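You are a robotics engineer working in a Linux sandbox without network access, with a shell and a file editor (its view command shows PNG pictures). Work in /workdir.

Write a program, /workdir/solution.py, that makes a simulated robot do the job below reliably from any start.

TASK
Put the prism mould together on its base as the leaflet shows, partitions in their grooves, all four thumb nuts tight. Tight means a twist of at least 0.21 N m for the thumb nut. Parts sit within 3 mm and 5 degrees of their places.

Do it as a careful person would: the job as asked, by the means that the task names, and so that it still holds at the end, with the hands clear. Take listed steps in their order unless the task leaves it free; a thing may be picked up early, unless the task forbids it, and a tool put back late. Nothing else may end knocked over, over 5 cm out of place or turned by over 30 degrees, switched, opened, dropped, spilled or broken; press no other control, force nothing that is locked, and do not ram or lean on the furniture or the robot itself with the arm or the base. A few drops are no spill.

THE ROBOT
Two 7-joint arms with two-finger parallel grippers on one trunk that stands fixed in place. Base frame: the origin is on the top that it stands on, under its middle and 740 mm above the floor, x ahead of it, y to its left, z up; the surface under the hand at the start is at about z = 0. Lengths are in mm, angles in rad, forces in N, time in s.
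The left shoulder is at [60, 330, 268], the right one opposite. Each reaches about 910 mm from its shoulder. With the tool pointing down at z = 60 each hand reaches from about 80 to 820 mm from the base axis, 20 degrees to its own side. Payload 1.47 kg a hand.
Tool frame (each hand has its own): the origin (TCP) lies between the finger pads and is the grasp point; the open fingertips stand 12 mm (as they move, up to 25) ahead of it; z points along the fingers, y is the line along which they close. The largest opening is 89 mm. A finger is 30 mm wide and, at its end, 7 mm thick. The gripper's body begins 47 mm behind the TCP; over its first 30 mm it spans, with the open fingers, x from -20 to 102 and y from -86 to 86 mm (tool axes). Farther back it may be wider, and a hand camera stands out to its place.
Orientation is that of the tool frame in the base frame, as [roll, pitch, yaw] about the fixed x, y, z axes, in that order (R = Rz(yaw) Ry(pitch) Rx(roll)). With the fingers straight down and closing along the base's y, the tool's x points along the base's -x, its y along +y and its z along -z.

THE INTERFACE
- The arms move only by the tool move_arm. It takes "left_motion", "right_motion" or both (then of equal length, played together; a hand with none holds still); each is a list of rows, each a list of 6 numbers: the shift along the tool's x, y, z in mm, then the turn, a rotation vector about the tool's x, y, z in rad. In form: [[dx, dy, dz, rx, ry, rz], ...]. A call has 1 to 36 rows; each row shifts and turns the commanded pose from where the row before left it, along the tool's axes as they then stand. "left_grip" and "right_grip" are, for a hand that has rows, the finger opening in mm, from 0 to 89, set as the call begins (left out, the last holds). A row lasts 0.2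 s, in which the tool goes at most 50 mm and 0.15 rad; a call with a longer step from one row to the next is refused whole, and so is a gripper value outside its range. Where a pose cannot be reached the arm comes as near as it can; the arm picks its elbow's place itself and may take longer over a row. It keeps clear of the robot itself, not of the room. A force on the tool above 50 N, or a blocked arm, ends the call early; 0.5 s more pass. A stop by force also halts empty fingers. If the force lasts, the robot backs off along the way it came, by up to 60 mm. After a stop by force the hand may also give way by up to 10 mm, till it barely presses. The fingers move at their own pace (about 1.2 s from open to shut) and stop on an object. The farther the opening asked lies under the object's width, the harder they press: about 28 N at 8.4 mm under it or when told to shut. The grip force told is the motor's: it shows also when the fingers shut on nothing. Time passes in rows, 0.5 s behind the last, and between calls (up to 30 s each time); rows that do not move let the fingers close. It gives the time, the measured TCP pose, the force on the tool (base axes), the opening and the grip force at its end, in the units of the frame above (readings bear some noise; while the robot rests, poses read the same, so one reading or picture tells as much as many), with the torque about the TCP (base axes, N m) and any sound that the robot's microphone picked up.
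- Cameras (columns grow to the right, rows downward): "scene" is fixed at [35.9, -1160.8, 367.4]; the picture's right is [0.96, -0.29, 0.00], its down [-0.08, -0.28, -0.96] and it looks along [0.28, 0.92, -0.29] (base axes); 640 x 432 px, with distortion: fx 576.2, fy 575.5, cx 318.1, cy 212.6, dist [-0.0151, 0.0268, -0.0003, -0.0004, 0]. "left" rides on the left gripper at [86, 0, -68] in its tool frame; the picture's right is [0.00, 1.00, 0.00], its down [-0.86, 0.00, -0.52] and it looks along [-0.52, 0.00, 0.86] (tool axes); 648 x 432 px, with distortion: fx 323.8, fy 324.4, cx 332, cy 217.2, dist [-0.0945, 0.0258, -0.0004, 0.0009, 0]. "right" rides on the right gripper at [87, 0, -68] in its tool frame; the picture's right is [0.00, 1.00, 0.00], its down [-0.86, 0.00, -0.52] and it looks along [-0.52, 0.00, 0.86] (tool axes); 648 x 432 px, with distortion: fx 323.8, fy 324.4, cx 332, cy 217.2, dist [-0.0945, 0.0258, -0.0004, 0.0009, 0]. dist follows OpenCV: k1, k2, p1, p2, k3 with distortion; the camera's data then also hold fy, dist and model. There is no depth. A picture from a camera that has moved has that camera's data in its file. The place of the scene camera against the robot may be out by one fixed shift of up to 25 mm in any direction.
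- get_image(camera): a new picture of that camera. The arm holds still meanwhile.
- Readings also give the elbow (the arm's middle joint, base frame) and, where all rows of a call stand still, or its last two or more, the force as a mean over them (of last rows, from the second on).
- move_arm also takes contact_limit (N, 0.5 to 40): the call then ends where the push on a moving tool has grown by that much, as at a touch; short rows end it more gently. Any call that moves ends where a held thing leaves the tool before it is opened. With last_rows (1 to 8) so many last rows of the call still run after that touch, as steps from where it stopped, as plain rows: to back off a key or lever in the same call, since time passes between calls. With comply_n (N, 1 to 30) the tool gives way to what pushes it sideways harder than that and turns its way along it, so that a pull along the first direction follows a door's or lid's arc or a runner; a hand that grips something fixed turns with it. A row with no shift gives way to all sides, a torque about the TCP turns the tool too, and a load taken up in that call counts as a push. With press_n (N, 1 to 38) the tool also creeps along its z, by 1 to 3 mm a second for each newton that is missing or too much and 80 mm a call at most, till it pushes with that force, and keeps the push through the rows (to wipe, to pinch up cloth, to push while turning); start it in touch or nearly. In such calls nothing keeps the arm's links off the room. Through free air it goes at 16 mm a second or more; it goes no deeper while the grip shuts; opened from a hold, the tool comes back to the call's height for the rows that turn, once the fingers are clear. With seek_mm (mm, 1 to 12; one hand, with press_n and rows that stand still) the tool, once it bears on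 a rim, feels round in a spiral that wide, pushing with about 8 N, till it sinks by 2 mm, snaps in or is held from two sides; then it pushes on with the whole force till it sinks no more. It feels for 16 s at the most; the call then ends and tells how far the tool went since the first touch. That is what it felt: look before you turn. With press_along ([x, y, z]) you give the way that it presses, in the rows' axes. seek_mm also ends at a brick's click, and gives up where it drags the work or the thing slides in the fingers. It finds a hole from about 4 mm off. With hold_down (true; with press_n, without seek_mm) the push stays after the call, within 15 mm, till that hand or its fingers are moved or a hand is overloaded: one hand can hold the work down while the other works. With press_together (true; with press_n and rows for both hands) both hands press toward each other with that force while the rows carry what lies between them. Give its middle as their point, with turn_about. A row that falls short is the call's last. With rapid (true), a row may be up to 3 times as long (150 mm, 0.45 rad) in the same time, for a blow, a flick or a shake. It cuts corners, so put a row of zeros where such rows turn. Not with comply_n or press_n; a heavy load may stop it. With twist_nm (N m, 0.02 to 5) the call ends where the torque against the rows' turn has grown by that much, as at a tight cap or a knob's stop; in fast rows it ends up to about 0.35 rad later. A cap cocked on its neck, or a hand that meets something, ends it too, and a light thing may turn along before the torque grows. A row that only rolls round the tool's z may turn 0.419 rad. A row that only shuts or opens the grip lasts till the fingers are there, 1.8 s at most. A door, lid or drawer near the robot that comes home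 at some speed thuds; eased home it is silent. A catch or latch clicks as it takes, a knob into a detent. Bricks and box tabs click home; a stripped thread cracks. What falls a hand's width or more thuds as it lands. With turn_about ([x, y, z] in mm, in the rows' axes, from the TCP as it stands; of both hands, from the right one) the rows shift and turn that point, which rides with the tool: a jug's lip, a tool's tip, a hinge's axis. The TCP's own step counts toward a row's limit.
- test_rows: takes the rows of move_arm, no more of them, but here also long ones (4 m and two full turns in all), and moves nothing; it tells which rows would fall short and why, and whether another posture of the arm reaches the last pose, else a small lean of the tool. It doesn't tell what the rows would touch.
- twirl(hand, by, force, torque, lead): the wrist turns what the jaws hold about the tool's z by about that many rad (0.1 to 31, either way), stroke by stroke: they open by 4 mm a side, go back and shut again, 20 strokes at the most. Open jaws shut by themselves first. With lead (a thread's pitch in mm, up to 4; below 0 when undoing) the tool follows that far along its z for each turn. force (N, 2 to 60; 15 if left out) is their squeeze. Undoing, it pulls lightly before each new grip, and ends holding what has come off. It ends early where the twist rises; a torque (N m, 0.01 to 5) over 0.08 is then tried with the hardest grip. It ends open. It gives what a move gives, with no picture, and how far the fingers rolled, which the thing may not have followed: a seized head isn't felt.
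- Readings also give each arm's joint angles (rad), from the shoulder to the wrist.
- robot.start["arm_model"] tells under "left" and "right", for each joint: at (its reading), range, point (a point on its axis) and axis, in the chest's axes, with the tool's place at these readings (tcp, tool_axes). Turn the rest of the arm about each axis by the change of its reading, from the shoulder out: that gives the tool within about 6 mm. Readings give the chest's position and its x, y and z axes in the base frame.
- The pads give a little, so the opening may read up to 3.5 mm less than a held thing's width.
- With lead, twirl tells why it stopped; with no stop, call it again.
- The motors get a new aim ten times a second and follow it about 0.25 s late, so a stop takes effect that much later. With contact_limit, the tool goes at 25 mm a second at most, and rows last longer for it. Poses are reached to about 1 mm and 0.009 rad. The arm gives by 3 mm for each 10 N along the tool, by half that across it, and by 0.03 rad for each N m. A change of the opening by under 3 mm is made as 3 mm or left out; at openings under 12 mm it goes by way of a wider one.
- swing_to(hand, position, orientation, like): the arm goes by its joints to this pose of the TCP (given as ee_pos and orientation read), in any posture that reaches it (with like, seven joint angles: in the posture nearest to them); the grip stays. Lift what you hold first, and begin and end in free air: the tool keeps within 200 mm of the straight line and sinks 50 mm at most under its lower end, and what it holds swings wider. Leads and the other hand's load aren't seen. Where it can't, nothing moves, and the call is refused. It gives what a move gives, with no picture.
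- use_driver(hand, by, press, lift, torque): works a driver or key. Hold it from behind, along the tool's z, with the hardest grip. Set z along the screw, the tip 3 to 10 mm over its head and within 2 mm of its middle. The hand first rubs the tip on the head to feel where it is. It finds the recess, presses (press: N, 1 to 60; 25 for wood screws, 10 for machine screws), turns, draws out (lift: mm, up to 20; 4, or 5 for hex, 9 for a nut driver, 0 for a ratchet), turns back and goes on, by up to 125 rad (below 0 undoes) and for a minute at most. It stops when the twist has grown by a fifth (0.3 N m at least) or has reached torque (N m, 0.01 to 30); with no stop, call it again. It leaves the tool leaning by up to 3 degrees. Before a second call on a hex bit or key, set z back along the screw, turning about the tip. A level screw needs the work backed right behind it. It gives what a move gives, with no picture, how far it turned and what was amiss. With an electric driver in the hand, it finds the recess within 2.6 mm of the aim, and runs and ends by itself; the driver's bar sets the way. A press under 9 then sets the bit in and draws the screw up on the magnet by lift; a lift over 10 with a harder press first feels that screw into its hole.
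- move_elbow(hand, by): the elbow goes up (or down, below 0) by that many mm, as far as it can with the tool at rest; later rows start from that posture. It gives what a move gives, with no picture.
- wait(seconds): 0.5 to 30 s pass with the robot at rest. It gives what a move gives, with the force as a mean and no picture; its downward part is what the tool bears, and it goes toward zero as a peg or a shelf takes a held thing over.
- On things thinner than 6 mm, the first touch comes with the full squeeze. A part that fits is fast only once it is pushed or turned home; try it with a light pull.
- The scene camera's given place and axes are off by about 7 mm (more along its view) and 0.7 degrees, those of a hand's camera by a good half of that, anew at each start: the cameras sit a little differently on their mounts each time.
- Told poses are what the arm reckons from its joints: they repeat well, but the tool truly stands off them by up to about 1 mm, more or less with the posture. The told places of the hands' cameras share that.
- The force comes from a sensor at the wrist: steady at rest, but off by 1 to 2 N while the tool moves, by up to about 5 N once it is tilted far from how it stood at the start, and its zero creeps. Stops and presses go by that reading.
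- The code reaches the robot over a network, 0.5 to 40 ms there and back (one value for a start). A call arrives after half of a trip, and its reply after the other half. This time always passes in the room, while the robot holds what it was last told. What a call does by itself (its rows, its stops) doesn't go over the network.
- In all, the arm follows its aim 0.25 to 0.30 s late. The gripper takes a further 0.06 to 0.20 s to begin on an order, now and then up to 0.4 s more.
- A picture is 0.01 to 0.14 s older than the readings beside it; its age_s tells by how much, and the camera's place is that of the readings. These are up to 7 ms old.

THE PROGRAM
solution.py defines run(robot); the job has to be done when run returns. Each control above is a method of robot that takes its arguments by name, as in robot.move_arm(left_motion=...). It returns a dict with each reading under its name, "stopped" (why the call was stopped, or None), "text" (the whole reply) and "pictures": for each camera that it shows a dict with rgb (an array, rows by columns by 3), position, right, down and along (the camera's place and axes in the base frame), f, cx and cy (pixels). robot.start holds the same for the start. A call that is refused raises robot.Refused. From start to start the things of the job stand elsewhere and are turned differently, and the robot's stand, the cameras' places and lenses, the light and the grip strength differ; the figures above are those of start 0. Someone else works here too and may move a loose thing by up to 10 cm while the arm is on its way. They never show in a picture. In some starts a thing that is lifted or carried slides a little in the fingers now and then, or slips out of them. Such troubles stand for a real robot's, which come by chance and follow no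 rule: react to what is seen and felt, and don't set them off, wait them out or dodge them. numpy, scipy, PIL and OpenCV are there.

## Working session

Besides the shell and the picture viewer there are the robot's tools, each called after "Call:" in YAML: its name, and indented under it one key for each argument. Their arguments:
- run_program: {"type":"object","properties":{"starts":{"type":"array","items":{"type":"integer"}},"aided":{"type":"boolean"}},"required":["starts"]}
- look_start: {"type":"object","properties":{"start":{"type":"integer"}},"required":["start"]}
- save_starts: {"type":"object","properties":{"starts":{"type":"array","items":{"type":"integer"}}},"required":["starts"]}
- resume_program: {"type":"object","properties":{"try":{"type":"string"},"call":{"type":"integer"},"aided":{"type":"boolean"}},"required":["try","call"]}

Start 0 reads:
clock: 0.0
left_ee_pos: [462.6, -16.4, 343.2]
left_orientation: [3.142, 0.0, 3.142]
left_wrist_force: [0.0, 0.0, 0.0]
left_moment: [0.0, 0.0, 0.0]
left_gripper_width: 89.0
left_grip_force: 0.1
left_joint angles: [0.454, 0.197, 0.297, 1.477, -0.058, 1.477, -2.391]
left_elbow: [149.1, 270.2, 545.9]
right_ee_pos: [67.9, -730.4, 325.2]
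right_orientation: [3.14, -0.002, 3.14]
right_wrist_force: [0.0, 0.0, 0.0]
right_moment: [0.0, 0.0, 0.0]
right_gripper_width: 89.0
right_grip_force: 0.0
right_joint angles: [-1.515, -0.265, -0.031, 2.037, -0.01, 1.37, 1.602]
right_elbow: [57.0, -303.8, 565.0]
chest position: [0.1, 0.0, 268.1]
chest axes: [[1.0, 0.0, 0.0], [0.0, 1.0, 0.0], [0.0, 0.0, 1.0]]
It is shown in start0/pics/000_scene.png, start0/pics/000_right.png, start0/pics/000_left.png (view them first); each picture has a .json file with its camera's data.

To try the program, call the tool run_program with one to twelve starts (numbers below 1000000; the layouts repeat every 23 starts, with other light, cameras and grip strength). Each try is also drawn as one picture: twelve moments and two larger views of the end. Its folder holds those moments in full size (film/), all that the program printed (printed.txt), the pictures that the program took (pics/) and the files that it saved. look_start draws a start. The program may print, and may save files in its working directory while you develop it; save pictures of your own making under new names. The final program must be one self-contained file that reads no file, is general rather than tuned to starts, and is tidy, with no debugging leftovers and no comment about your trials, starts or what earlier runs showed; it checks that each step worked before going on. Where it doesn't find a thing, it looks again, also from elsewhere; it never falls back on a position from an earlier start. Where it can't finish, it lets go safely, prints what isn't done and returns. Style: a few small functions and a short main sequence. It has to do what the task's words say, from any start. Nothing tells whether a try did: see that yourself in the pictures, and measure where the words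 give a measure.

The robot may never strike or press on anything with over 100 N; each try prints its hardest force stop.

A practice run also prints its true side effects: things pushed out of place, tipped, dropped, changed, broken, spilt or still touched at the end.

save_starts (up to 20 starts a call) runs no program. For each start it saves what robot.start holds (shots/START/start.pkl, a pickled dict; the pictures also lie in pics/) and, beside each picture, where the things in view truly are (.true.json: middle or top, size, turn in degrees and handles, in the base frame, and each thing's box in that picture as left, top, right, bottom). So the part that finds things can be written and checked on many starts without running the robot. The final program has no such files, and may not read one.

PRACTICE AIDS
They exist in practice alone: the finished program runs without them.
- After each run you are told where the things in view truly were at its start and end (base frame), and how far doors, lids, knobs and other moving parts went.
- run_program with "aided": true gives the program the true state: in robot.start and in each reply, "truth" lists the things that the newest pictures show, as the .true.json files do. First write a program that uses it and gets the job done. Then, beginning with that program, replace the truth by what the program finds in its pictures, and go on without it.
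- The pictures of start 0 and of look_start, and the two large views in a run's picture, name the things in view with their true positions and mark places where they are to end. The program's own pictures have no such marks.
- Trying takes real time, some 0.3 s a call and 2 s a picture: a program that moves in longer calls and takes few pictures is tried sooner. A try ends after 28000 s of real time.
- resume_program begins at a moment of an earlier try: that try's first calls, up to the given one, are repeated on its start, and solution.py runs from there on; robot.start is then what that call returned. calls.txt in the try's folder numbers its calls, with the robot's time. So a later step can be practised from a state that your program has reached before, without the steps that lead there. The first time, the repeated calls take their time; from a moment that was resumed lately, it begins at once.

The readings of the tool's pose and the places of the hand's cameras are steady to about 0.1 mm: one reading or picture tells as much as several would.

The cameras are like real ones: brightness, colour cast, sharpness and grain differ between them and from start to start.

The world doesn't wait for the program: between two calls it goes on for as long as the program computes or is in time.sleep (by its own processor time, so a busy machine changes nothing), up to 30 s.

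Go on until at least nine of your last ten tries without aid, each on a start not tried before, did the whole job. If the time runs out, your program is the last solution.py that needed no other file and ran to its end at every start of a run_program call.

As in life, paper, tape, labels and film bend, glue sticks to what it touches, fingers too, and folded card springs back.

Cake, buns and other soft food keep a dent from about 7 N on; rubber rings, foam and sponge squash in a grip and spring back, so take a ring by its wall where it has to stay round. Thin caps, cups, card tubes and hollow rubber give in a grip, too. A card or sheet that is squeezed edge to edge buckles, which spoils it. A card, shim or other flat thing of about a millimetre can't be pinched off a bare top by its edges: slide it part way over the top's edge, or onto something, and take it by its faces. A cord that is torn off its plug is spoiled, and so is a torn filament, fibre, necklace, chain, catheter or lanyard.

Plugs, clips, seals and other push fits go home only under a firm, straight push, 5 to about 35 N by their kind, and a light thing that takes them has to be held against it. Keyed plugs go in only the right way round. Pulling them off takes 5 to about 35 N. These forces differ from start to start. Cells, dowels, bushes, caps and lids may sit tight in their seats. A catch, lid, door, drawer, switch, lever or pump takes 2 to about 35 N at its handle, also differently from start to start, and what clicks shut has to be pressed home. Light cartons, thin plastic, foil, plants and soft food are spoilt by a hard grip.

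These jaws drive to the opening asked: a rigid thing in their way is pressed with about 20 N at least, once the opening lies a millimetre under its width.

```bash
cd /workdir; ls -laR . | head -50; cat start0/pics/*.json; nproc; free -g
```

```text
.:
total 16
drwxr-xr-x  4 agent agent 4096 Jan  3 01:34 .
drwxr-xr-x 22 root  root  4096 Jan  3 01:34 ..
drwxr-xr-x  2 agent agent 4096 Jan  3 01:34 pics
drwxr-xr-x  3 agent agent 4096 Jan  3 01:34 start0

./pics:
total 8
drwxr-xr-x 2 agent agent 4096 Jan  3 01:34 .
drwxr-xr-x 4 agent agent 4096 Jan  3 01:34 ..

./start0:
total 12
drwxr-xr-x 3 agent agent 4096 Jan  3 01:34 .
drwxr-xr-x 4 agent agent 4096 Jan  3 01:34 ..
drwxr-xr-x 2 agent agent 4096 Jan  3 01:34 pics

./start0/pics:
total 1144
drwxr-xr-x 2 agent agent   4096 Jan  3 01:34 .
drwxr-xr-x 3 agent agent   4096 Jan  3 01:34 ..
-rw-r--r-- 1 agent agent    270 Jan  1  1970 000_left.json
-rw-r--r-- 1 agent agent 391242 Jan  1  1970 000_left.png
-rw-r--r-- 1 agent agent    271 Jan  1  1970 000_right.json
-rw-r--r-- 1 agent agent 311735 Jan  1  1970 000_right.png
-rw-r--r-- 1 agent agent    276 Jan  1  1970 000_scene.json
-rw-r--r-- 1 agent agent 442030 Jan  1  1970 000_scene.png
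{"position": [375.9, -16.2, 411.0], "right": [0.0008, 1.0, 0.0006], "down": [0.8561, -0.001, 0.5167], "along": [0.5167, 0.0001, -0.8561], "f": 323.8, "cx": 332.0, "cy": 217.2, "fy": 324.4, "dist": [-0.0945, 0.0258, -0.0004, 0.0009, 0], "model": "radial", "age_s": 0.049}{"position": [-18.6, -731.8, 392.6], "right": [0.0027, 1.0, 0.0012], "down": [0.857, -0.0029, 0.5154], "along": [0.5154, -0.0003, -0.857], "f": 323.8, "cx": 332.0, "cy": 217.2, "fy": 324.4, "dist": [-0.0945, 0.0258, -0.0004, 0.0009, 0], "model": "radial", "age_s": 0.021}{"position": [35.9, -1160.8, 367.4], "right": [0.9568, -0.2906, 0.0], "down": [-0.0838, -0.2759, -0.9575], "along": [0.2783, 0.9162, -0.2884], "f": 576.2, "cx": 318.1, "cy": 212.6, "fy": 575.5, "dist": [-0.0151, 0.0268, -0.0003, -0.0004, 0], "model": "radial", "age_s": 0.067}2
               total        used        free      shared  buff/cache   available
Mem:               3           0           3           0           0           3
Swap:              0           0           0
```

View /workdir/start0/pics/000_scene.png

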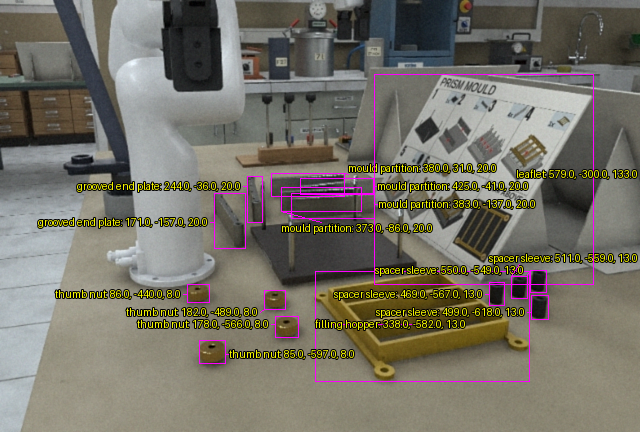

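View /workdir/start0/pics/000_left.png

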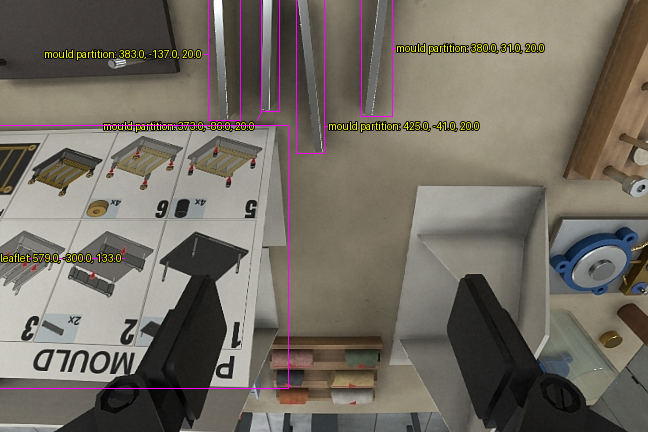

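View /workdir/start0/pics/000_right.png

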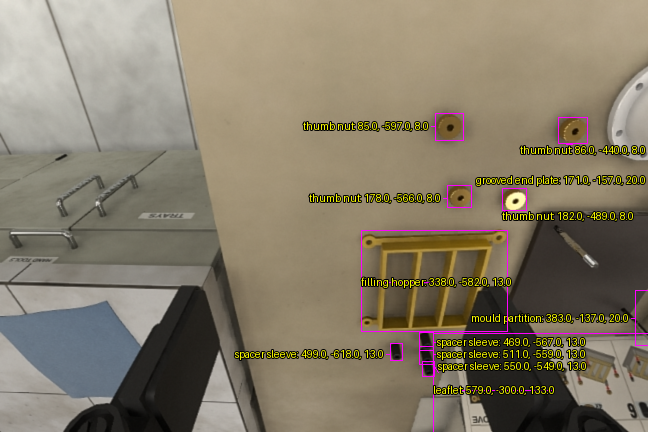

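Call:
save_starts:
  starts: [0,1,2,3,4,5,6,7,8,9,10,11]

```text
shots/0: start.pkl, pics/000_scene.true.json, pics/000_right.true.json, pics/000_left.true.json
shots/1: start.pkl, pics/000_scene.true.json, pics/000_right.true.json, pics/000_left.true.json
shots/2: start.pkl, pics/000_scene.true.json, pics/000_right.true.json, pics/000_left.true.json
shots/3: start.pkl, pics/000_scene.true.json, pics/000_right.true.json, pics/000_left.true.json
shots/4: start.pkl, pics/000_scene.true.json, pics/000_right.true.json, pics/000_left.true.json
shots/5: start.pkl, pics/000_scene.true.json, pics/000_right.true.json, pics/000_left.true.json
shots/6: start.pkl, pics/000_scene.true.json, pics/000_right.true.json, pics/000_left.true.json
shots/7: start.pkl, pics/000_scene.true.json, pics/000_right.true.json, pics/000_left.true.json
shots/8: start.pkl, pics/000_scene.true.json, pics/000_right.true.json, pics/000_left.true.json
shots/9: start.pkl, pics/000_scene.true.json, pics/000_right.true.json, pics/000_left.true.json
shots/10: start.pkl, pics/000_scene.true.json, pics/000_right.true.json, pics/000_left.true.json
shots/11: start.pkl, pics/000_scene.true.json, pics/000_right.true.json, pics/000_left.true.json
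```

Call:
look_start:
  start: 1

```text
clock: 0.0
left_ee_pos: [459.7, -54.5, 220.2]
left_orientation: [3.142, 0.0, 3.141]
left_wrist_force: [0.0, 0.0, 0.0]
left_moment: [0.0, 0.0, 0.0]
left_gripper_width: 88.8
left_grip_force: 0.1
left_joint angles: [0.614, 0.293, 0.173, 1.695, -0.054, 1.159, -2.339]
left_elbow: [163.9, 244.9, 534.0]
right_ee_pos: [68.4, -730.1, 349.8]
right_orientation: [3.14, 0.0, -3.138]
right_wrist_force: [0.0, 0.0, 0.0]
right_moment: [0.0, 0.0, 0.0]
right_gripper_width: 88.8
right_grip_force: 0.0
right_joint angles: [-1.386, -0.265, -0.14, 1.963, -0.037, 1.442, 1.623]
right_elbow: [47.9, -305.0, 564.1]
chest position: [-0.1, 0.0, 268.1]
chest axes: [[1.0, -0.0002, 0.0], [0.0002, 1.0, 0.0], [0.0, 0.0, 1.0]]
pictures: runs/002_start1/pics/000_scene.png, runs/002_start1/pics/000_right.png, runs/002_start1/pics/000_left.png
```

Call:
save_starts:
  starts: [12,13,14,15,16,17,18,19,20,21,22]

```text
shots/12: start.pkl, pics/000_scene.true.json, pics/000_right.true.json, pics/000_left.true.json
shots/13: start.pkl, pics/000_scene.true.json, pics/000_right.true.json, pics/000_left.true.json
shots/14: start.pkl, pics/000_scene.true.json, pics/000_right.true.json, pics/000_left.true.json
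shots/15: start.pkl, pics/000_scene.true.json, pics/000_right.true.json, pics/000_left.true.json
shots/16: start.pkl, pics/000_scene.true.json, pics/000_right.true.json, pics/000_left.true.json
shots/17: start.pkl, pics/000_scene.true.json, pics/000_right.true.json, pics/000_left.true.json
shots/18: start.pkl, pics/000_scene.true.json, pics/000_right.true.json, pics/000_left.true.json
shots/19: start.pkl, pics/000_scene.true.json, pics/000_right.true.json, pics/000_left.true.json
shots/20: start.pkl, pics/000_scene.true.json, pics/000_right.true.json, pics/000_left.true.json
shots/21: start.pkl, pics/000_scene.true.json, pics/000_right.true.json, pics/000_left.true.json
shots/22: start.pkl, pics/000_scene.true.json, pics/000_right.true.json, pics/000_left.true.json
```

```bash
cd /workdir; ls -R shots/0; cat shots/0/pics/000_scene.true.json; echo; python3 -c "
import pickle
s=pickle.load(open('shots/0/start.pkl','rb'))
for k,v in s.items():
    if k=='pictures':
        for c,p in v.items(): print(c,{a:(b if a!='rgb' else b.shape) for a,b in p.items()})
    else: print(k,v)
"
```

```text
shots/0:
pics
start.pkl

shots/0/pics:
000_left.json
000_left.png
000_left.true.json
000_right.json
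000_right.png
000_right.true.json
000_scene.json
000_scene.png
000_scene.true.json
{"time_s": 0.0, "things": [{"name": "grooved end plate", "centre": [171.0, -157.0, 20.0], "size": [210.0, 18.0, 40.0], "yaw": -88.0, "tilt": 0, "foot_top_z": [0.0, 40.0], "box": [214, 193, 245, 248]}, {"name": "grooved end plate", "centre": [244.0, -36.0, 20.0], "size": [210.0, 18.0, 40.0], "yaw": 82.0, "tilt": 0, "foot_top_z": [0.0, 40.0], "box": [247, 176, 262, 222]}, {"name": "mould partition", "centre": [380.0, 31.0, 20.0], "size": [10.0, 166.0, 40.0], "yaw": -94.0, "tilt": 0, "foot_top_z": [0.0, 40.0], "box": [271, 173, 344, 196]}, {"name": "mould partition", "centre": [425.0, -41.0, 20.0], "size": [10.0, 166.0, 40.0], "yaw": -85.0, "tilt": 0, "foot_top_z": [0.0, 40.0], "box": [300, 178, 373, 194]}, {"name": "mould partition", "centre": [373.0, -86.0, 20.0], "size": [10.0, 166.0, 40.0], "yaw": -96.0, "tilt": 0, "foot_top_z": [0.0, 40.0], "box": [281, 187, 361, 211]}, {"name": "mould partition", "centre": [383.0, -137.0, 20.0], "size": [10.0, 166.0, 40.0], "yaw": -95.0, "tilt": 0, "foot_top_z": [0.0, 40.0], "box": [291, 193, 374, 218]}, {"name": "filling hopper", "centre": [338.0, -582.0, 13.0], "size": [214.0, 194.0, 25.0], "yaw": -88.0, "tilt": 0, "foot_top_z": [0.0, 25.0], "box": [315, 271, 529, 381]}, {"name": "spacer sleeve", "centre": [469.0, -567.0, 13.0], "size": [18.0, 18.0, 26.0], "yaw": -101.0, "tilt": 0, "foot_top_z": [0.0, 26.0], "box": [489, 282, 504, 305]}, {"name": "spacer sleeve", "centre": [550.0, -549.0, 13.0], "size": [18.0, 18.0, 26.0], "yaw": -77.0, "tilt": 0, "foot_top_z": [0.0, 26.0], "box": [530, 270, 546, 292]}, {"name": "spacer sleeve", "centre": [499.0, -618.0, 13.0], "size": [18.0, 18.0, 26.0], "yaw": -89.0, "tilt": 0, "foot_top_z": [0.0, 26.0], "box": [531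, 295, 548, 319]}, {"name": "spacer sleeve", "centre": [511.0, -559.0, 13.0], "size": [18.0, 18.0, 26.0], "yaw": -96.0, "tilt": 0, "foot_top_z": [0.0, 26.0], "box": [511, 276, 527, 298]}, {"name": "thumb nut", "centre": [86.0, -440.0, 8.0], "size": [28.0, 28.0, 16.0], "yaw": -81.0, "tilt": 0, "foot_top_z": [0.0, 16.0], "box": [187, 284, 209, 302]}, {"name": "thumb nut", "centre": [178.0, -566.0, 8.0], "size": [28.0, 28.0, 16.0], "yaw": -58.0, "tilt": 0, "foot_top_z": [0.0, 16.0], "box": [275, 316, 298, 337]}, {"name": "thumb nut", "centre": [182.0, -489.0, 8.0], "size": [28.0, 28.0, 16.0], "yaw": -69.0, "tilt": 0, "foot_top_z": [0.0, 16.0], "box": [264, 290, 285, 309]}, {"name": "thumb nut", "centre": [85.0, -597.0, 8.0], "size": [28.0, 28.0, 16.0], "yaw": -112.0, "tilt": 0, "foot_top_z": [0.0, 16.0], "box": [199, 340, 225, 363]}, {"name": "leaflet", "centre": [579.0, -300.0, 133.0], "size": [420.0, 193.0, 265.0], "yaw": -90.0, "tilt": 0, "foot_top_z": [0.0, 265.0], "box": [374, 74, 593, 284]}]}
stopped None
text clock: 0.0
left_ee_pos: [462.6, -16.4, 343.2]
left_orientation: [3.142, 0.0, 3.142]
left_wrist_force: [0.0, 0.0, 0.0]
left_moment: [0.0, 0.0, 0.0]
left_gripper_width: 89.0
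left_grip_force: 0.1
left_joint angles: [0.454, 0.197, 0.297, 1.477, -0.058, 1.477, -2.391]
left_elbow: [149.1, 270.2, 545.9]
right_ee_pos: [67.9, -730.4, 325.2]
right_orientation: [3.14, -0.002, 3.14]
right_wrist_force: [0.0, 0.0, 0.0]
right_moment: [0.0, 0.0, 0.0]
right_gripper_width: 89.0
right_grip_force: 0.0
right_joint angles: [-1.515, -0.265, -0.031, 2.037, -0.01, 1.37, 1.602]
right_elbow: [57.0, -303.8, 565.0]
chest position: [0.1, 0.0, 268.1]
chest axes: [[1.0, 0.0, 0.0], [0.0, 1.0, 0.0], [0.0, 0.0, 1.0]]
clock 0.0
left_ee_pos [462.6, -16.4, 343.2]
left_orientation [3.142, 0.0, 3.142]
left_wrist_force [0.0, 0.0, 0.0]
left_moment [0.0, 0.0, 0.0]
left_gripper_width 89.0
left_grip_force 0.1
left_joint angles [0.454, 0.197, 0.297, 1.477, -0.058, 1.477, -2.391]
left_elbow [149.1, 270.2, 545.9]
right_ee_pos [67.9, -730.4, 325.2]
right_orientation [3.14, -0.002, 3.14]
right_wrist_force [0.0, 0.0, 0.0]
right_moment [0.0, 0.0, 0.0]
right_gripper_width 89.0
right_grip_force 0.0
right_joint angles [-1.515, -0.265, -0.031, 2.037, -0.01, 1.37, 1.602]
right_elbow [57.0, -303.8, 565.0]
chest position [0.1, 0.0, 268.1]
chest axes [[1.0, 0.0, 0.0], [0.0, 1.0, 0.0], [0.0, 0.0, 1.0]]
scene {'position': array([   35.9, -1160.8,   367.4]), 'right': array([ 0.9568, -0.2906,  0.    ]), 'down': array([-0.0838, -0.2759, -0.9575]), 'along': array([ 0.2783,  0.9162, -0.2884]), 'f': 576.2, 'cx': 318.1, 'cy': 212.6, 'fy': 575.5, 'dist': array([-0.0151,  0.0268, -0.0003, -0.0004,  0.    ]), 'model': 'radial', 'age_s': 0.067, 'rgb': (432, 640, 3)}
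right {'position': array([ -18.6, -731.8,  392.6]), 'right': array([0.0027, 1.    , 0.0012]), 'down': array([ 0.857 , -0.0029,  0.5154]), 'along': array([ 5.154e-01, -3.000e-04, -8.570e-01]), 'f': 323.8, 'cx': 332.0, 'cy': 217.2, 'fy': 324.4, 'dist': array([-0.0945,  0.0258, -0.0004,  0.0009,  0.    ]), 'model': 'radial', 'age_s': 0.021, 'rgb': (432, 648, 3)}
left {'position': array([375.9, -16.2, 411. ]), 'right': array([8.e-04, 1.e+00, 6.e-04]), 'down': array([ 0.8561, -0.001 ,  0.5167]), 'along': array([ 5.167e-01,  1.000e-04, -8.561e-01]), 'f': 323.8, 'cx': 332.0, 'cy': 217.2, 'fy': 324.4, 'dist': array([-0.0945,  0.0258, -0.0004,  0.0009,  0.    ]), 'model': 'radial', 'age_s': 0.049, 'rgb': (432, 648, 3)}
arm_model {'left': {'at': [0.45291, 0.19722, 0.29688, 1.47725, -0.05742, 1.4762, -2.39145], 'range': [[-3.05433, 3.05433], [-2.02458, 2.05949], [-3.05433, 3.05433], [-0.05236, 3.15905], [-3.05433, 3.05433], [-1.65806, 3.10669], [-3.05433, 3.05433]], 'point': [[60.0, 330.0, 0.0], [60.0, 330.0, 0.0], [111.6, 304.9, 287.4], [149.2, 269.5, 277.5], [407.1, 35.4, 322.0], [407.1, 35.4, 322.0], [462.7, -16.4, 225.0]], 'axis': [[0.0, 0.0, -1.0], [0.4376, 0.8991, 0.0], [-0.1762, 0.0857, -0.9806], [0.6764, 0.7343, -0.0573], [-0.7285, 0.6785, 0.0949], [0.6816, 0.7318, -0.0001], [0.0003, -0.0001, 1.0]], 'slides': [False, False, False, False, False, False, False], 'tcp': [462.6, -16.4, 75.2], 'tool_axes': [[-1.0, -0.0002, 0.0003], [-0.0002, 1.0, 0.0001], [-0.0003, 0.0001, -1.0]]}, 'right': {'at': [-1.51425, -0.26564, -0.03072, 2.03732, -0.0103, 1.37078, 1.60151], 'range': [[-3.05433, 3.05433], [-2.02458, 2.05949], [-3.05433, 3.05433], [-0.05236, 3.15905], [-3.05433, 3.05433], [-1.65806, 3.10669], [-3.05433, 3.05433]], 'point': [[60.0, -330.0, 0.0], [60.0, -330.0, 0.0], [55.6, -253.2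, 282.8], [56.9, -303.8, 296.5], [66.3, -654.8, 304.1], [66.3, -654.8, 304.1], [68.3, -730.7, 207.0]], 'axis': [[0.0, 0.0, 1.0], [0.9984, 0.0566, 0.0], [-0.0149, 0.2621, 0.9649], [0.9996, 0.0269, 0.0081], [0.028, -0.9795, -0.1997], [0.9996, 0.0289, -0.002], [-0.002, 0.0009, -1.0]], 'slides': [False, False, False, False, False, False, False], 'tcp': [68.0, -730.5, 57.2], 'tool_axes': [[-1.0, 0.0017, 0.002], [0.0017, 1.0, 0.0009], [-0.002, 0.0009, -1.0]]}}
```

View /workdir/runs/002_start1/pics/000_scene.png

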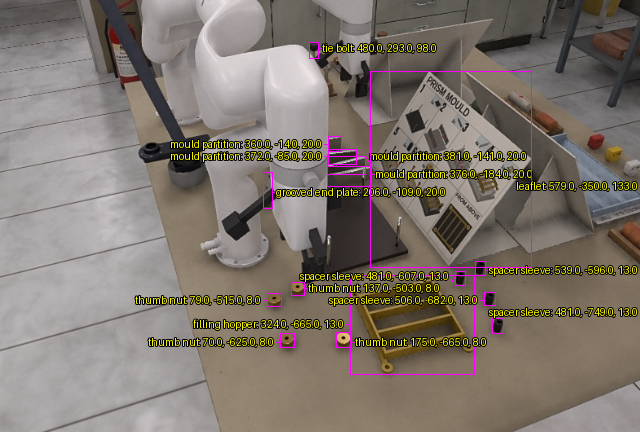

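```bash
cd /workdir; cat > tab.py <<'E'
import json,glob,pickle
for s in range(23):
    th={}
    for c in ['scene','left','right']:
        for t in json.load(open(f'shots/{s}/pics/000_{c}.true.json'))['things']:
            th[(t['name'],tuple(t['centre']))]=t
    st=pickle.load(open(f'shots/{s}/start.pkl','rb'))
    print('==',s,'L',st['left_ee_pos'],'R',st['right_ee_pos'],'cam',st['pictures']['scene']['position'], round(st['pictures']['scene']['f']), round(st['pictures']['right']['f']))
    names=sorted(set(k[0] for k in th))
    for n in names:
        ts=[t for k,t in th.items() if k[0]==n]
        print('  ',n,set(tuple(t['size']) for t in ts),[(int(t['centre'][0]),int(t['centre'][1]),int(t['yaw'])) for t in ts])
E
python3 tab.py
```

```text
== 0 L [462.6, -16.4, 343.2] R [67.9, -730.4, 325.2] cam [   35.9 -1160.8   367.4] 576 324
   filling hopper {(214.0, 194.0, 25.0)} [(338, -582, -88)]
   grooved end plate {(210.0, 18.0, 40.0)} [(171, -157, -88), (244, -36, 82)]
   leaflet {(420.0, 193.0, 265.0)} [(579, -300, -90)]
   mould partition {(10.0, 166.0, 40.0)} [(380, 31, -94), (425, -41, -85), (373, -86, -96), (383, -137, -95)]
   spacer sleeve {(18.0, 18.0, 26.0)} [(469, -567, -101), (550, -549, -77), (499, -618, -89), (511, -559, -96)]
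   thumb nut {(28.0, 28.0, 16.0)} [(86, -440, -81), (178, -566, -58), (182, -489, -69), (85, -597, -112)]
== 1 L [459.7, -54.5, 220.2] R [68.4, -730.1, 349.8] cam [ -117.7 -1316.8   966.9] 576 324
   filling hopper {(214.0, 194.0, 25.0)} [(324, -665, -95)]
   grooved end plate {(210.0, 18.0, 40.0)} [(206, -109, 65)]
   leaflet {(420.0, 193.0, 265.0)} [(579, -350, -90)]
   mould partition {(10.0, 166.0, 40.0)} [(360, -14, -94), (372, -85, -100), (381, -141, -89), (376, -184, -92)]
   spacer sleeve {(18.0, 18.0, 26.0)} [(481, -607, -87), (506, -682, -95), (481, -749, -90), (539, -596, -65)]
   thumb nut {(28.0, 28.0, 16.0)} [(137, -503, -127), (79, -515, -121), (175, -665, -111), (70, -625, -118)]
   tie bolt {(28.0, 28.0, 176.0)} [(480, 293, -90)]
== 2 L [455.8, -79.8, 260.5] R [68.8, -730.5, 282.0] cam [-212.2 -493.7 1340.7] 576 324
   filling hopper {(214.0, 194.0, 25.0)} [(334, -591, -85)]
   grooved end plate {(210.0, 18.0, 40.0)} [(176, -68, -88), (226, -47, 86)]
   leaflet {(420.0, 193.0, 265.0)} [(568, -267, -91)]
   mould partition {(10.0, 166.0, 40.0)} [(399, 56, -99), (392, -26, -86), (349, -102, -87), (369, -159, -97)]
   spacer sleeve {(18.0, 18.0, 26.0)} [(483, -507, -97), (521, -519, -96), (504, -676, -117), (531, -588, -71)]
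   thumb nut {(28.0, 28.0, 16.0)} [(165, -450, -104), (120, -548, -107), (184, -628, -90), (151, -709, -95)]
== 3 L [463.0, -17.9, 243.7] R [68.2, -730.4, 258.6] cam [ -183.4 -1329.7   867.5] 576 324
   filling hopper {(214.0, 194.0, 25.0)} [(329, -618, -94)]
   grooved end plate {(210.0, 18.0, 40.0)} [(137, -144, -73), (218, -70, 89)]
   mould partition {(10.0, 166.0, 40.0)} [(341, -33, -91), (413, -82, -82), (331, -146, -97), (361, -201, -77)]
   spacer sleeve {(18.0, 18.0, 26.0)} [(465, -590, -78), (600, -605, -116), (570, -680, -111), (530, -656, -75)]
   thumb nut {(28.0, 28.0, 16.0)} [(174, -535, -82), (103, -533, -73), (89, -639, -83), (145, -749, -89)]
   tie bolt {(28.0, 28.0, 176.0)} [(480, 293, -90)]
== 4 L [462.1, -19.8, 266.9] R [68.4, -730.3, 323.7] cam [-266.9  287.5  634.5] 548 324
   filling hopper {(214.0, 194.0, 25.0)} [(326, -628, -98)]
   grooved end plate {(210.0, 18.0, 40.0)} [(159, -135, -80), (228, -119, 89)]
   mould partition {(10.0, 166.0, 40.0)} [(435, -3, -62), (447, -86, -92), (367, -153, -90), (365, -201, -78)]
   spacer sleeve {(18.0, 18.0, 26.0)} [(480, -590, -94), (493, -643, -95), (542, -706, -124), (532, -593, -102)]
   thumb nut {(28.0, 28.0, 16.0)} [(178, -540, -96), (65, -543, -104), (147, -640, -82), (77, -598, -109)]
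   tie bolt {(28.0, 28.0, 176.0)} [(480, 293, -90)]
== 5 L [461.5, -33.9, 220.3] R [68.4, -730.2, 286.8] cam [ -76.2 -544.2 1351.6] 576 324
   filling hopper {(214.0, 194.0, 25.0)} [(332, -518, -91)]
   grooved end plate {(210.0, 18.0, 40.0)} [(161, -52, -89), (231, 1, 77)]
   leaflet {(420.0, 193.0, 265.0)} [(579, -250, -90)]
   mould partition {(10.0, 166.0, 40.0)} [(390, 72, -90), (454, 27, -93), (362, -15, -83), (382, -64, -95)]
   spacer sleeve {(18.0, 18.0, 26.0)} [(475, -503, -93), (467, -558, -105), (546, -593, -64), (567, -495, -96)]
   thumb nut {(28.0, 28.0, 16.0)} [(140, -432, -98), (160, -512, -76), (132, -583, -97), (68, -542, -53)]
== 6 L [386.7, -64.2, 289.1] R [68.1, -730.3, 320.9] cam [   50.3 -1112.5   631.4] 475 324
   filling hopper {(214.0, 194.0, 25.0)} [(330, -639, -97)]
   grooved end plate {(210.0, 18.0, 40.0)} [(170, -81, -83), (228, -96, 93)]
   mould partition {(10.0, 166.0, 40.0)} [(406, -28, -107), (345, -89, -90), (373, -146, -98), (362, -205, -98)]
   spacer sleeve {(18.0, 18.0, 26.0)} [(476, -603, -89), (472, -640, -97), (528, -690, -121), (559, -624, -113)]
   thumb nut {(28.0, 28.0, 16.0)} [(166, -485, -66), (76, -529, -75), (67, -619, -84), (59, -685, -123)]
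   tie bolt {(28.0, 28.0, 176.0)} [(360, 293, -90)]
== 7 L [387.2, -62.9, 307.8] R [68.7, -730.6, 310.7] cam [ -322.2 -1365.7   789.1] 576 324
   filling hopper {(214.0, 194.0, 25.0)} [(324, -678, -91)]
   grooved end plate {(210.0, 18.0, 40.0)} [(135, -114, -62), (248, -130, 84)]
   mould partition {(10.0, 166.0, 40.0)} [(435, -6, -85), (422, -78, -96), (369, -147, -87), (374, -200, -89)]
   spacer sleeve {(18.0, 18.0, 26.0)} [(392, -540, -117), (537, -640, -75), (509, -718, -102), (484, -623, -122)]
   thumb nut {(28.0, 28.0, 16.0)} [(100, -511, -113), (164, -546, -85), (109, -586, -88), (124, -734, -54)]
   tie bolt {(28.0, 28.0, 176.0)} [(360, 293, -90)]
== 8 L [387.7, -55.8, 311.3] R [68.3, -730.7, 323.3] cam [-324.1 -914.2  641.6] 461 324
   filling hopper {(214.0, 194.0, 25.0)} [(315, -623, -88)]
   grooved end plate {(210.0, 18.0, 40.0)} [(119, -112, -110), (253, -61, 86)]
   mould partition {(10.0, 166.0, 40.0)} [(368, -10, -73), (479, -86, -98), (368, -135, -90), (376, -184, -96)]
   spacer sleeve {(18.0, 18.0, 26.0)} [(449, -609, -96), (589, -612, -81), (504, -722, -95), (461, -664, -112)]
   thumb nut {(28.0, 28.0, 16.0)} [(146, -489, -96), (79, -550, -63), (153, -622, -123), (87, -727, -62)]
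   tie bolt {(28.0, 28.0, 176.0)} [(360, 293, -90)]
== 9 L [455.5, -81.9, 286.7] R [68.1, -730.3, 349.4] cam [-151.2 -424.7 1360.3] 576 324
   filling hopper {(214.0, 194.0, 25.0)} [(316, -569, -89)]
   grooved end plate {(210.0, 18.0, 40.0)} [(204, -17, -88), (253, -16, 92)]
   leaflet {(420.0, 193.0, 265.0)} [(570, -300, -91)]
   mould partition {(10.0, 166.0, 40.0)} [(376, 39, -107), (388, -30, -93), (324, -173, -93), (364, -101, -82)]
   spacer sleeve {(18.0, 18.0, 26.0)} [(440, -506, -90), (481, -603, -112), (592, -568, -98), (462, -558, -77)]
   thumb nut {(28.0, 28.0, 16.0)} [(131, -511, -56), (134, -566, -77), (84, -597, -77), (166, -642, -57)]
== 10 L [461.7, -29.7, 301.5] R [68.0, -730.1, 253.7] cam [ -254.2 -1545.5   365.2] 576 324
   filling hopper {(214.0, 194.0, 25.0)} [(330, -681, -92)]
   grooved end plate {(210.0, 18.0, 40.0)} [(90, -177, -59), (241, -65, 81)]
   mould partition {(10.0, 166.0, 40.0)} [(387, -43, -95), (368, -93, -97), (367, -142, -93), (361, -212, -96)]
   spacer sleeve {(18.0, 18.0, 26.0)} [(400, -531, -94), (471, -653, -76), (515, -670, -99), (553, -605, -100)]
   thumb nut {(28.0, 28.0, 16.0)} [(142, -556, -125), (194, -527, -94), (67, -592, -79), (80, -672, -74)]
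   tie bolt {(28.0, 28.0, 176.0)} [(480, 293, -90)]
== 11 L [455.2, -84.7, 263.6] R [68.5, -730.4, 309.2] cam [ -239.9 -1272.9   903.2] 576 324
   filling hopper {(214.0, 194.0, 25.0)} [(339, -681, -92)]
   grooved end plate {(210.0, 18.0, 40.0)} [(163, -89, -93), (218, -71, 88)]
   leaflet {(420.0, 193.0, 265.0)} [(565, -330, -91)]
   mould partition {(10.0, 166.0, 40.0)} [(336, -42, -98), (431, -89, -86), (358, -137, -85), (365, -212, -93)]
   spacer sleeve {(18.0, 18.0, 26.0)} [(468, -597, -120), (555, -608, -103), (604, -666, -94), (492, -677, -107)]
   thumb nut {(28.0, 28.0, 16.0)} [(64, -435, -89), (144, -612, -123), (163, -671, -72), (169, -758, -72)]
== 12 L [386.4, -62.0, 336.5] R [68.1, -730.3, 350.0] cam [-169.9 -359.3 1375.2] 576 324
   filling hopper {(214.0, 194.0, 25.0)} [(322, -642, -91)]
   grooved end plate {(210.0, 18.0, 40.0)} [(101, -111, -83), (190, -74, 86)]
   mould partition {(10.0, 166.0, 40.0)} [(470, -16, -71), (413, -90, -82), (357, -136, -87), (334, -192, -83)]
   spacer sleeve {(18.0, 18.0, 26.0)} [(479, -613, -81), (558, -620, -107), (503, -686, -81), (457, -655, -103)]
   thumb nut {(28.0, 28.0, 16.0)} [(167, -556, -76), (76, -567, -113), (178, -653, -102), (107, -690, -64)]
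   tie bolt {(28.0, 28.0, 176.0)} [(360, 293, -90)]
== 13 L [451.2, 356.1, 286.9] R [460.2, -49.7, 257.5] cam [1239.   552.8  630.4] 524 324
   filling hopper {(214.0, 194.0, 25.0)} [(255, 61, 179)]
   grooved end plate {(210.0, 18.0, 40.0)} [(725, 323, 160), (774, 214, -17)]
   leaflet {(420.0, 193.0, 265.0)} [(553, -170, -177)]
   mould partition {(10.0, 166.0, 40.0)} [(868, -5, 162), (810, 49, -178), (681, 49, -179), (713, 19, -178)]
   spacer sleeve {(18.0, 18.0, 26.0)} [(291, -69, -178), (254, -130, 175), (249, -172, -149), (248, -77, 180)]
   thumb nut {(28.0, 28.0, 16.0)} [(486, 242, -174), (400, 323, 163), (308, 196, -154), (188, 285, 150)]
== 14 L [454.8, -82.7, 245.1] R [68.4, -730.4, 267.4] cam [  48.4 -241.5 1055.5] 458 324
   filling hopper {(214.0, 194.0, 25.0)} [(320, -531, -92)]
   grooved end plate {(210.0, 18.0, 40.0)} [(165, -13, -69), (249, 6, 93)]
   leaflet {(420.0, 193.0, 265.0)} [(568, -253, -91)]
   mould partition {(10.0, 166.0, 40.0)} [(407, 103, -73), (378, 36, -84), (384, -10, -85), (368, -88, -90)]
   spacer sleeve {(18.0, 18.0, 26.0)} [(461, -499, -70), (467, -567, -97), (511, -592, -69), (535, -498, -110)]
   thumb nut {(28.0, 28.0, 16.0)} [(108, -415, -58), (150, -498, -80), (80, -519, -95), (89, -615, -102)]
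== 15 L [386.3, -63.3, 340.7] R [68.2, -730.5, 349.8] cam [-108.4 -458.5 1369.4] 576 324
   filling hopper {(214.0, 194.0, 25.0)} [(332, -626, -94)]
   grooved end plate {(210.0, 18.0, 40.0)} [(158, -188, -84), (228, -63, 76)]
   mould partition {(10.0, 166.0, 40.0)} [(412, -23, -86), (408, -79, -92), (384, -147, -86), (310, -201, -98)]
   spacer sleeve {(18.0, 18.0, 26.0)} [(471, -590, -96), (510, -659, -80), (561, -638, -87), (515, -597, -62)]
   thumb nut {(28.0, 28.0, 16.0)} [(168, -474, -102), (90, -545, -74), (159, -630, -77), (117, -715, -99)]
   tie bolt {(28.0, 28.0, 176.0)} [(360, 293, -90)]
== 16 L [459.0, -56.7, 220.3] R [67.8, -730.1, 260.7] cam [ -159.9 -1168.3  1102. ] 576 324
   filling hopper {(214.0, 194.0, 25.0)} [(333, -680, -86)]
   leaflet {(420.0, 193.0, 265.0)} [(579, -350, -90)]
   mould partition {(10.0, 166.0, 40.0)} [(388, 4, -84), (376, -79, -102), (374, -143, -88), (330, -218, -93)]
   spacer sleeve {(18.0, 18.0, 26.0)} [(382, -540, -102), (507, -666, -125), (482, -738, -77), (468, -658, -104)]
   thumb nut {(28.0, 28.0, 16.0)} [(155, -452, -118), (84, -550, -116), (177, -595, -102), (71, -657, -56)]
   tie bolt {(28.0, 28.0, 176.0)} [(480, 293, -90), (420, 293, -90)]
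== 17 L [462.1, -24.2, 333.0] R [68.5, -730.4, 269.1] cam [   20.7 -1108.    636.4] 419 324
   filling hopper {(214.0, 194.0, 25.0)} [(324, -640, -98)]
   mould partition {(10.0, 166.0, 40.0)} [(431, -7, -113), (428, -85, -80), (349, -139, -90), (354, -202, -88)]
   spacer sleeve {(18.0, 18.0, 26.0)} [(465, -621, -85), (565, -594, -86), (524, -702, -82), (521, -645, -107)]
   thumb nut {(28.0, 28.0, 16.0)} [(84, -419, -113), (178, -576, -98), (62, -628, -102), (178, -767, -124)]
   tie bolt {(28.0, 28.0, 176.0)} [(480, 293, -90), (420, 293, -90), (360, 293, -90)]
== 18 L [461.8, -28.6, 248.8] R [68.8, -730.6, 350.5] cam [    3.5 -1110.9   726. ] 462 324
   filling hopper {(214.0, 194.0, 25.0)} [(319, -633, -92)]
   mould partition {(10.0, 166.0, 40.0)} [(327, 1, -74), (375, -60, -94), (367, -142, -89), (272, -182, -88)]
   spacer sleeve {(18.0, 18.0, 26.0)} [(445, -618, -87), (517, -649, -75), (491, -729, -63), (467, -685, -93)]
   thumb nut {(28.0, 28.0, 16.0)} [(116, -548, -91), (175, -568, -85), (106, -605, -109), (220, -776, -86)]
   tie bolt {(28.0, 28.0, 176.0)} [(480, 293, -90), (420, 293, -90), (360, 293, -90)]
== 19 L [462.0, -23.5, 295.5] R [68.4, -730.6, 331.6] cam [ -304.1 -1492.7   452.1] 576 324
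   filling hopper {(214.0, 194.0, 25.0)} [(328, -645, -86)]
   grooved end plate {(210.0, 18.0, 40.0)} [(97, -158, -63), (191, -132, 92)]
   mould partition {(10.0, 166.0, 40.0)} [(343, -32, -99), (429, -91, -81), (365, -227, -87), (305, -168, -88)]
   spacer sleeve {(18.0, 18.0, 26.0)} [(460, -604, -93), (466, -650, -95), (547, -653, -116), (498, -611, -93)]
   thumb nut {(28.0, 28.0, 16.0)} [(147, -456, -87), (145, -563, -82), (76, -579, -55), (175, -693, -113)]
   tie bolt {(28.0, 28.0, 176.0)} [(480, 293, -90)]
== 20 L [390.1, -31.9, 285.1] R [68.4, -730.3, 350.6] cam [-260.7 -311.8 1355.8] 576 324
   filling hopper {(214.0, 194.0, 25.0)} [(321, -648, -95)]
   grooved end plate {(210.0, 18.0, 40.0)} [(156, -107, -79), (241, -88, 96)]
   mould partition {(10.0, 166.0, 40.0)} [(394, 11, -128), (407, -82, -100), (379, -219, -90), (364, -159, -73)]
   spacer sleeve {(18.0, 18.0, 26.0)} [(472, -614, -80), (530, -641, -100), (492, -721, -65), (476, -657, -82)]
   thumb nut {(28.0, 28.0, 16.0)} [(86, -451, -84), (138, -540, -111), (71, -636, -56), (177, -629, -66)]
   tie bolt {(28.0, 28.0, 176.0)} [(420, 293, -90)]
== 21 L [462.0, -22.0, 340.1] R [68.3, -730.3, 278.0] cam [   29.1 -1250.2   314.1] 552 324
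   filling hopper {(214.0, 194.0, 25.0)} [(323, -648, -92)]
   grooved end plate {(210.0, 18.0, 40.0)} [(149, -88, -105), (240, -109, 87)]
   mould partition {(10.0, 166.0, 40.0)} [(483, -27, -97), (433, -99, -89), (355, -144, -87), (377, -202, -78)]
   spacer sleeve {(18.0, 18.0, 26.0)} [(473, -612, -85), (463, -667, -84), (508, -731, -77), (523, -600, -92)]
   thumb nut {(28.0, 28.0, 16.0)} [(179, -554, -95), (108, -567, -88), (105, -637, -76), (157, -714, -70)]
   tie bolt {(28.0, 28.0, 176.0)} [(480, 293, -90)]
== 22 L [387.5, -58.2, 290.3] R [68.2, -730.5, 248.0] cam [-118.9 -433.4 1381.6] 576 324
   filling hopper {(214.0, 194.0, 25.0)} [(340, -633, -89)]
   grooved end plate {(210.0, 18.0, 40.0)} [(182, -69, -104), (253, -84, 90)]
   mould partition {(10.0, 166.0, 40.0)} [(366, -35, -84), (399, -88, -93), (378, -136, -86), (380, -193, -88)]
   spacer sleeve {(18.0, 18.0, 26.0)} [(443, -494, -94), (473, -603, -76), (473, -727, -55), (535, -626, -84)]
   thumb nut {(28.0, 28.0, 16.0)} [(153, -524, -85), (87, -531, -92), (188, -647, -78), (88, -628, -124)]
   tie bolt {(28.0, 28.0, 176.0)} [(360, 293, -90)]
```

```bash
cd /workdir; cat > mont.py <<'E'
import sys,cv2,numpy as np
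def mont(files,out,cols=3,scale=1.0):
    ims=[cv2.imread(f) for f in files]
    h=max(i.shape[0] for i in ims);w=max(i.shape[1] for i in ims)
    rows=(len(ims)+cols-1)//cols
    M=np.zeros((rows*h,cols*w,3),np.uint8)
    for k,i in enumerate(ims):
        M[k//cols*h:k//cols*h+i.shape[0],k%cols*w:k%cols*w+i.shape[1]]=i
    if scale!=1: M=cv2.resize(M,None,fx=scale,fy=scale,interpolation=cv2.INTER_AREA if scale<1 else cv2.INTER_CUBIC)
    cv2.imwrite(out,M)
if __name__=='__main__':
    mont(sys.argv[4:],sys.argv[1],int(sys.argv[2]),float(sys.argv[3]))
E
mkdir -p v; python3 mont.py v/a.png 3 1 shots/13/pics/000_{scene,left,right}.png shots/2/pics/000_{scene,left,right}.png shots/9/pics/000_{scene,left,right}.png
```

```text
(no output)
```

View /workdir/v/a.png

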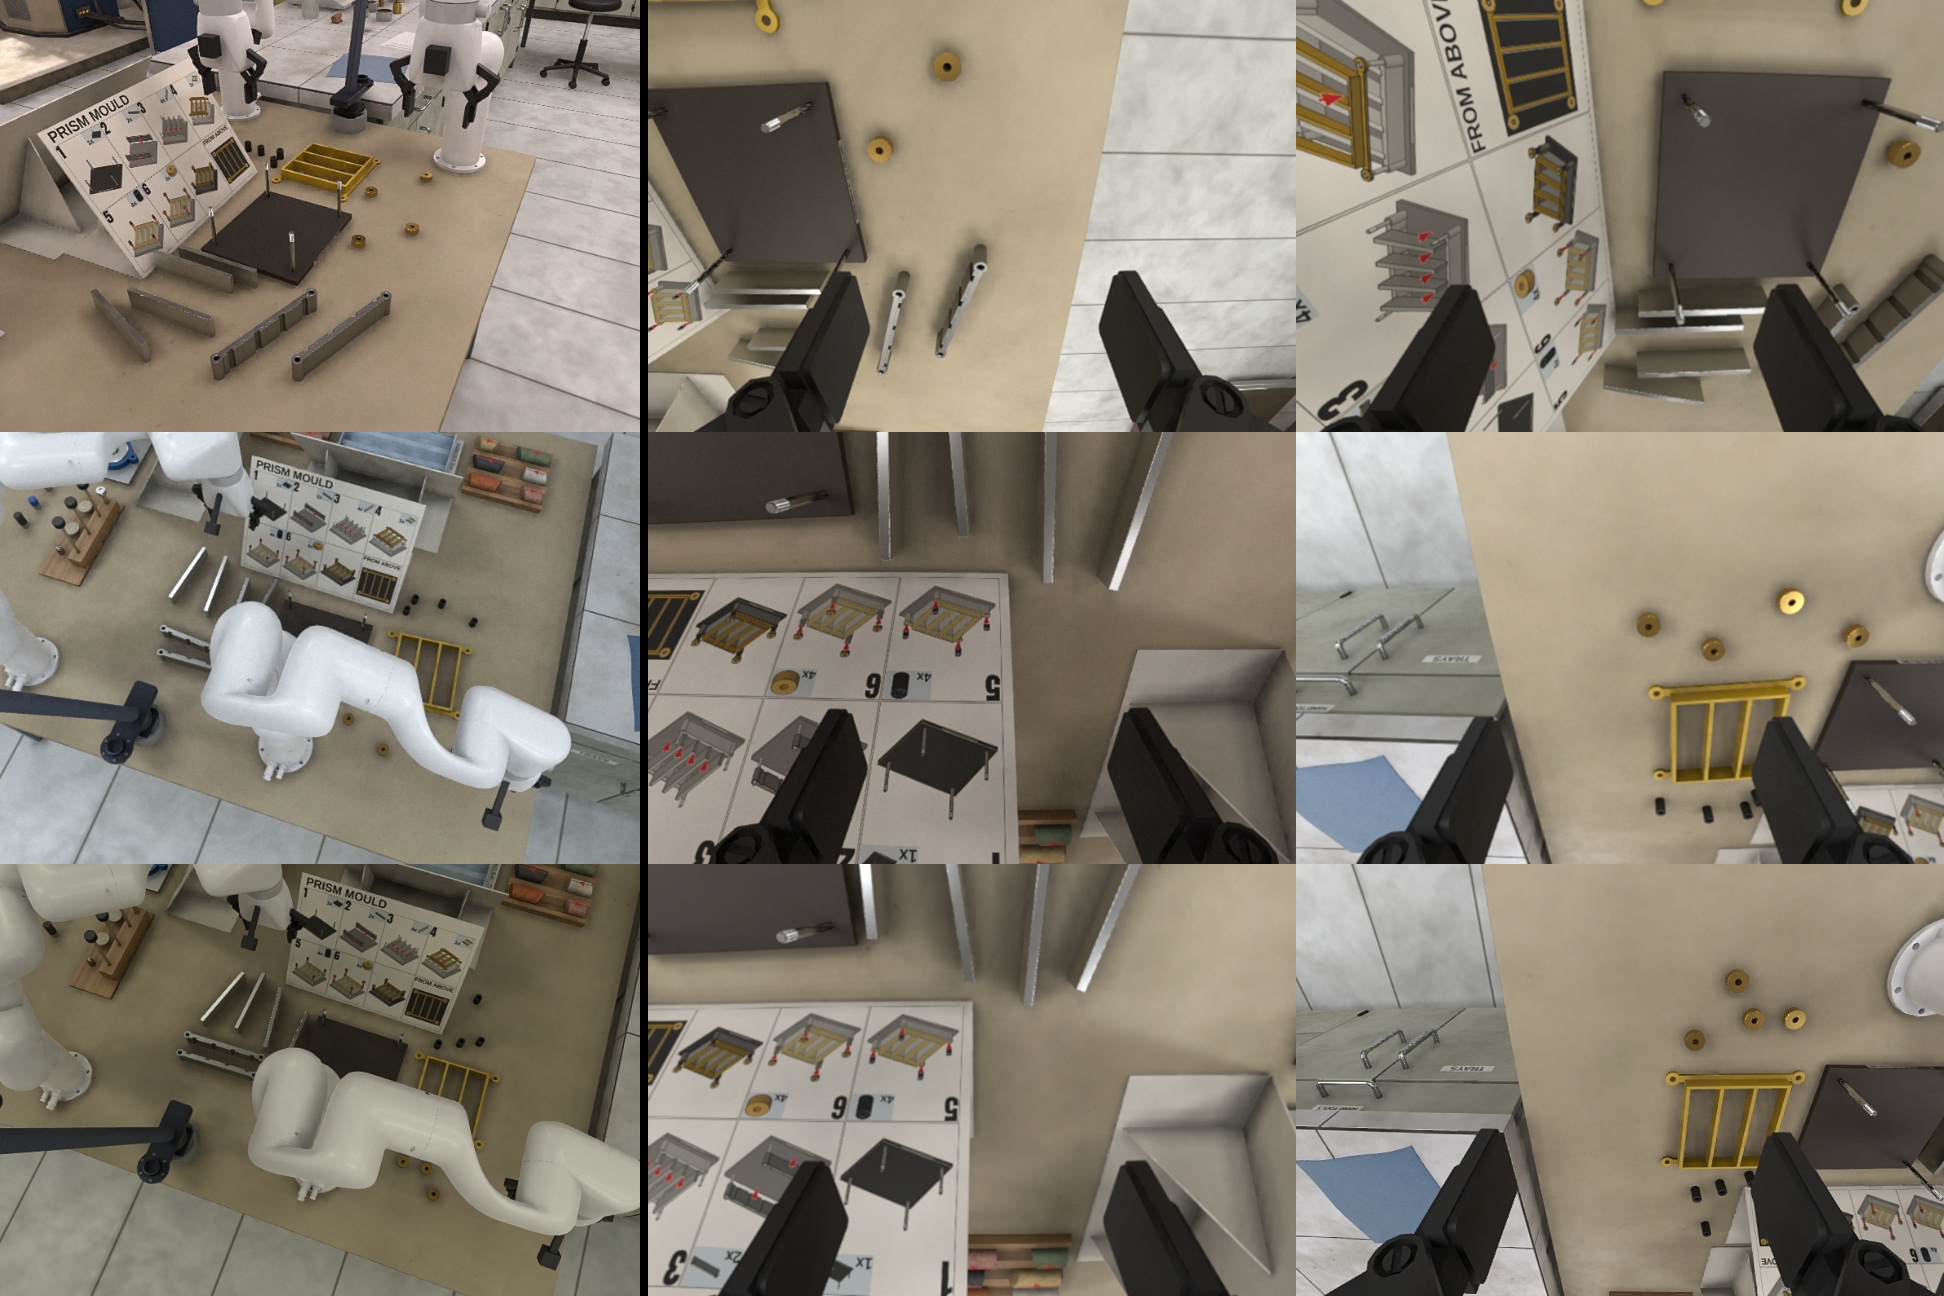

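```bash
cd /workdir; mkdir -p dev; cat > dev/base0.py <<'E'
import numpy as np, pickle, os, time
from scipy.spatial.transform import Rotation as Rot
def down(yaw, lean=0.0):
    # camera looks along heading yaw
    return (Rot.from_euler('z',yaw)*Rot.from_euler('y',-lean)*Rot.from_euler('xyz',[np.pi,0,np.pi])).as_matrix()
class Arm:
    def __init__(s,robot,side):
        s.r=robot;s.side=side;s.last=robot.start
    def pose(s):
        return np.array(s.last[s.side+'_ee_pos'],float),Rot.from_euler('xyz',s.last[s.side+'_orientation']).as_matrix()
    def rows(s,p1,R1,step=45,turn=0.14):
        p0,R0=s.pose(); rv=Rot.from_matrix(R0.T@R1).as_rotvec(); d=np.array(p1,float)-p0
        n=int(max(1,np.ceil(np.linalg.norm(d)/step),np.ceil(np.linalg.norm(rv)/turn)))
        out=[]
        for i in range(n):
            R=R0@Rot.from_rotvec(rv*i/n).as_matrix()
            out.append([float(x) for x in np.r_[R.T@d/n,rv/n]])
        return out
    def move(s,rows,grip=None,**kw):
        a={s.side+'_motion':rows}
        if grip is not None:a[s.side+'_grip']=grip
        t=time.time()
        s.last=s.r.move_arm(**a,**kw); s.dt=time.time()-t
        return s.last
    def go(s,p,R,grip=None,**kw):
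        r=s.move(s.rows(p,R),grip,**kw)
        print('go',np.round(p,1),'->',r[s.side+'_ee_pos'],r[s.side+'_orientation'],r['stopped'],r[s.side+'_joint angles'],r['clock'],list(r.get('pictures',{})))
        return r
E
cat dev/base0.py - > solution.py <<'E'
def run(robot):
    print(os.getcwd(), os.path.exists('/workdir/dev'))
    print([k for k in dir(robot) if not k.startswith('_')])
    print(robot.start.get('truth'))
    a=Arm(robot,'right'); S=[]
    def shot():
        r=robot.get_image(camera='right'); S.append(r); return r
    r=a.go([330,-600,330],down(0)); print(r['text']); print(r.keys())
    a.go([400,-380,330],down(0,0.2)); r=shot(); print(r['text']); print(r.keys())
    a.go([440,-220,290],down(0,0.25)); shot()
    a.go([440,-380,230],down(0,0.25)); shot()
    a.go([420,-200,180],down(0,0.25)); shot()
    a.go([330,-350,230],down(0,-0.4)); shot()
    a.go([300,-300,170],down(0,-0.2)); shot()
    a.go([230,-100,160],down(0,-0.2)); shot()
    a.go([230,-100,100],down(0.8,-0.2)); shot()
    a.go([400,-50,160],down(0,-0.2)); shot()
    a.go([340,-350,250],down(0,-0.2))
    a.go([340,-580,150],down(0,-0.3)); shot()
    a.go([480,-580,80],down(0,-0.2)); shot()
    a.go([200,-560,80],down(-1,-0.2)); shot()
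    print(S[-1].get('truth'))
    pickle.dump(S,open('S.pkl','wb'))
E
```

```text
(no output)
```

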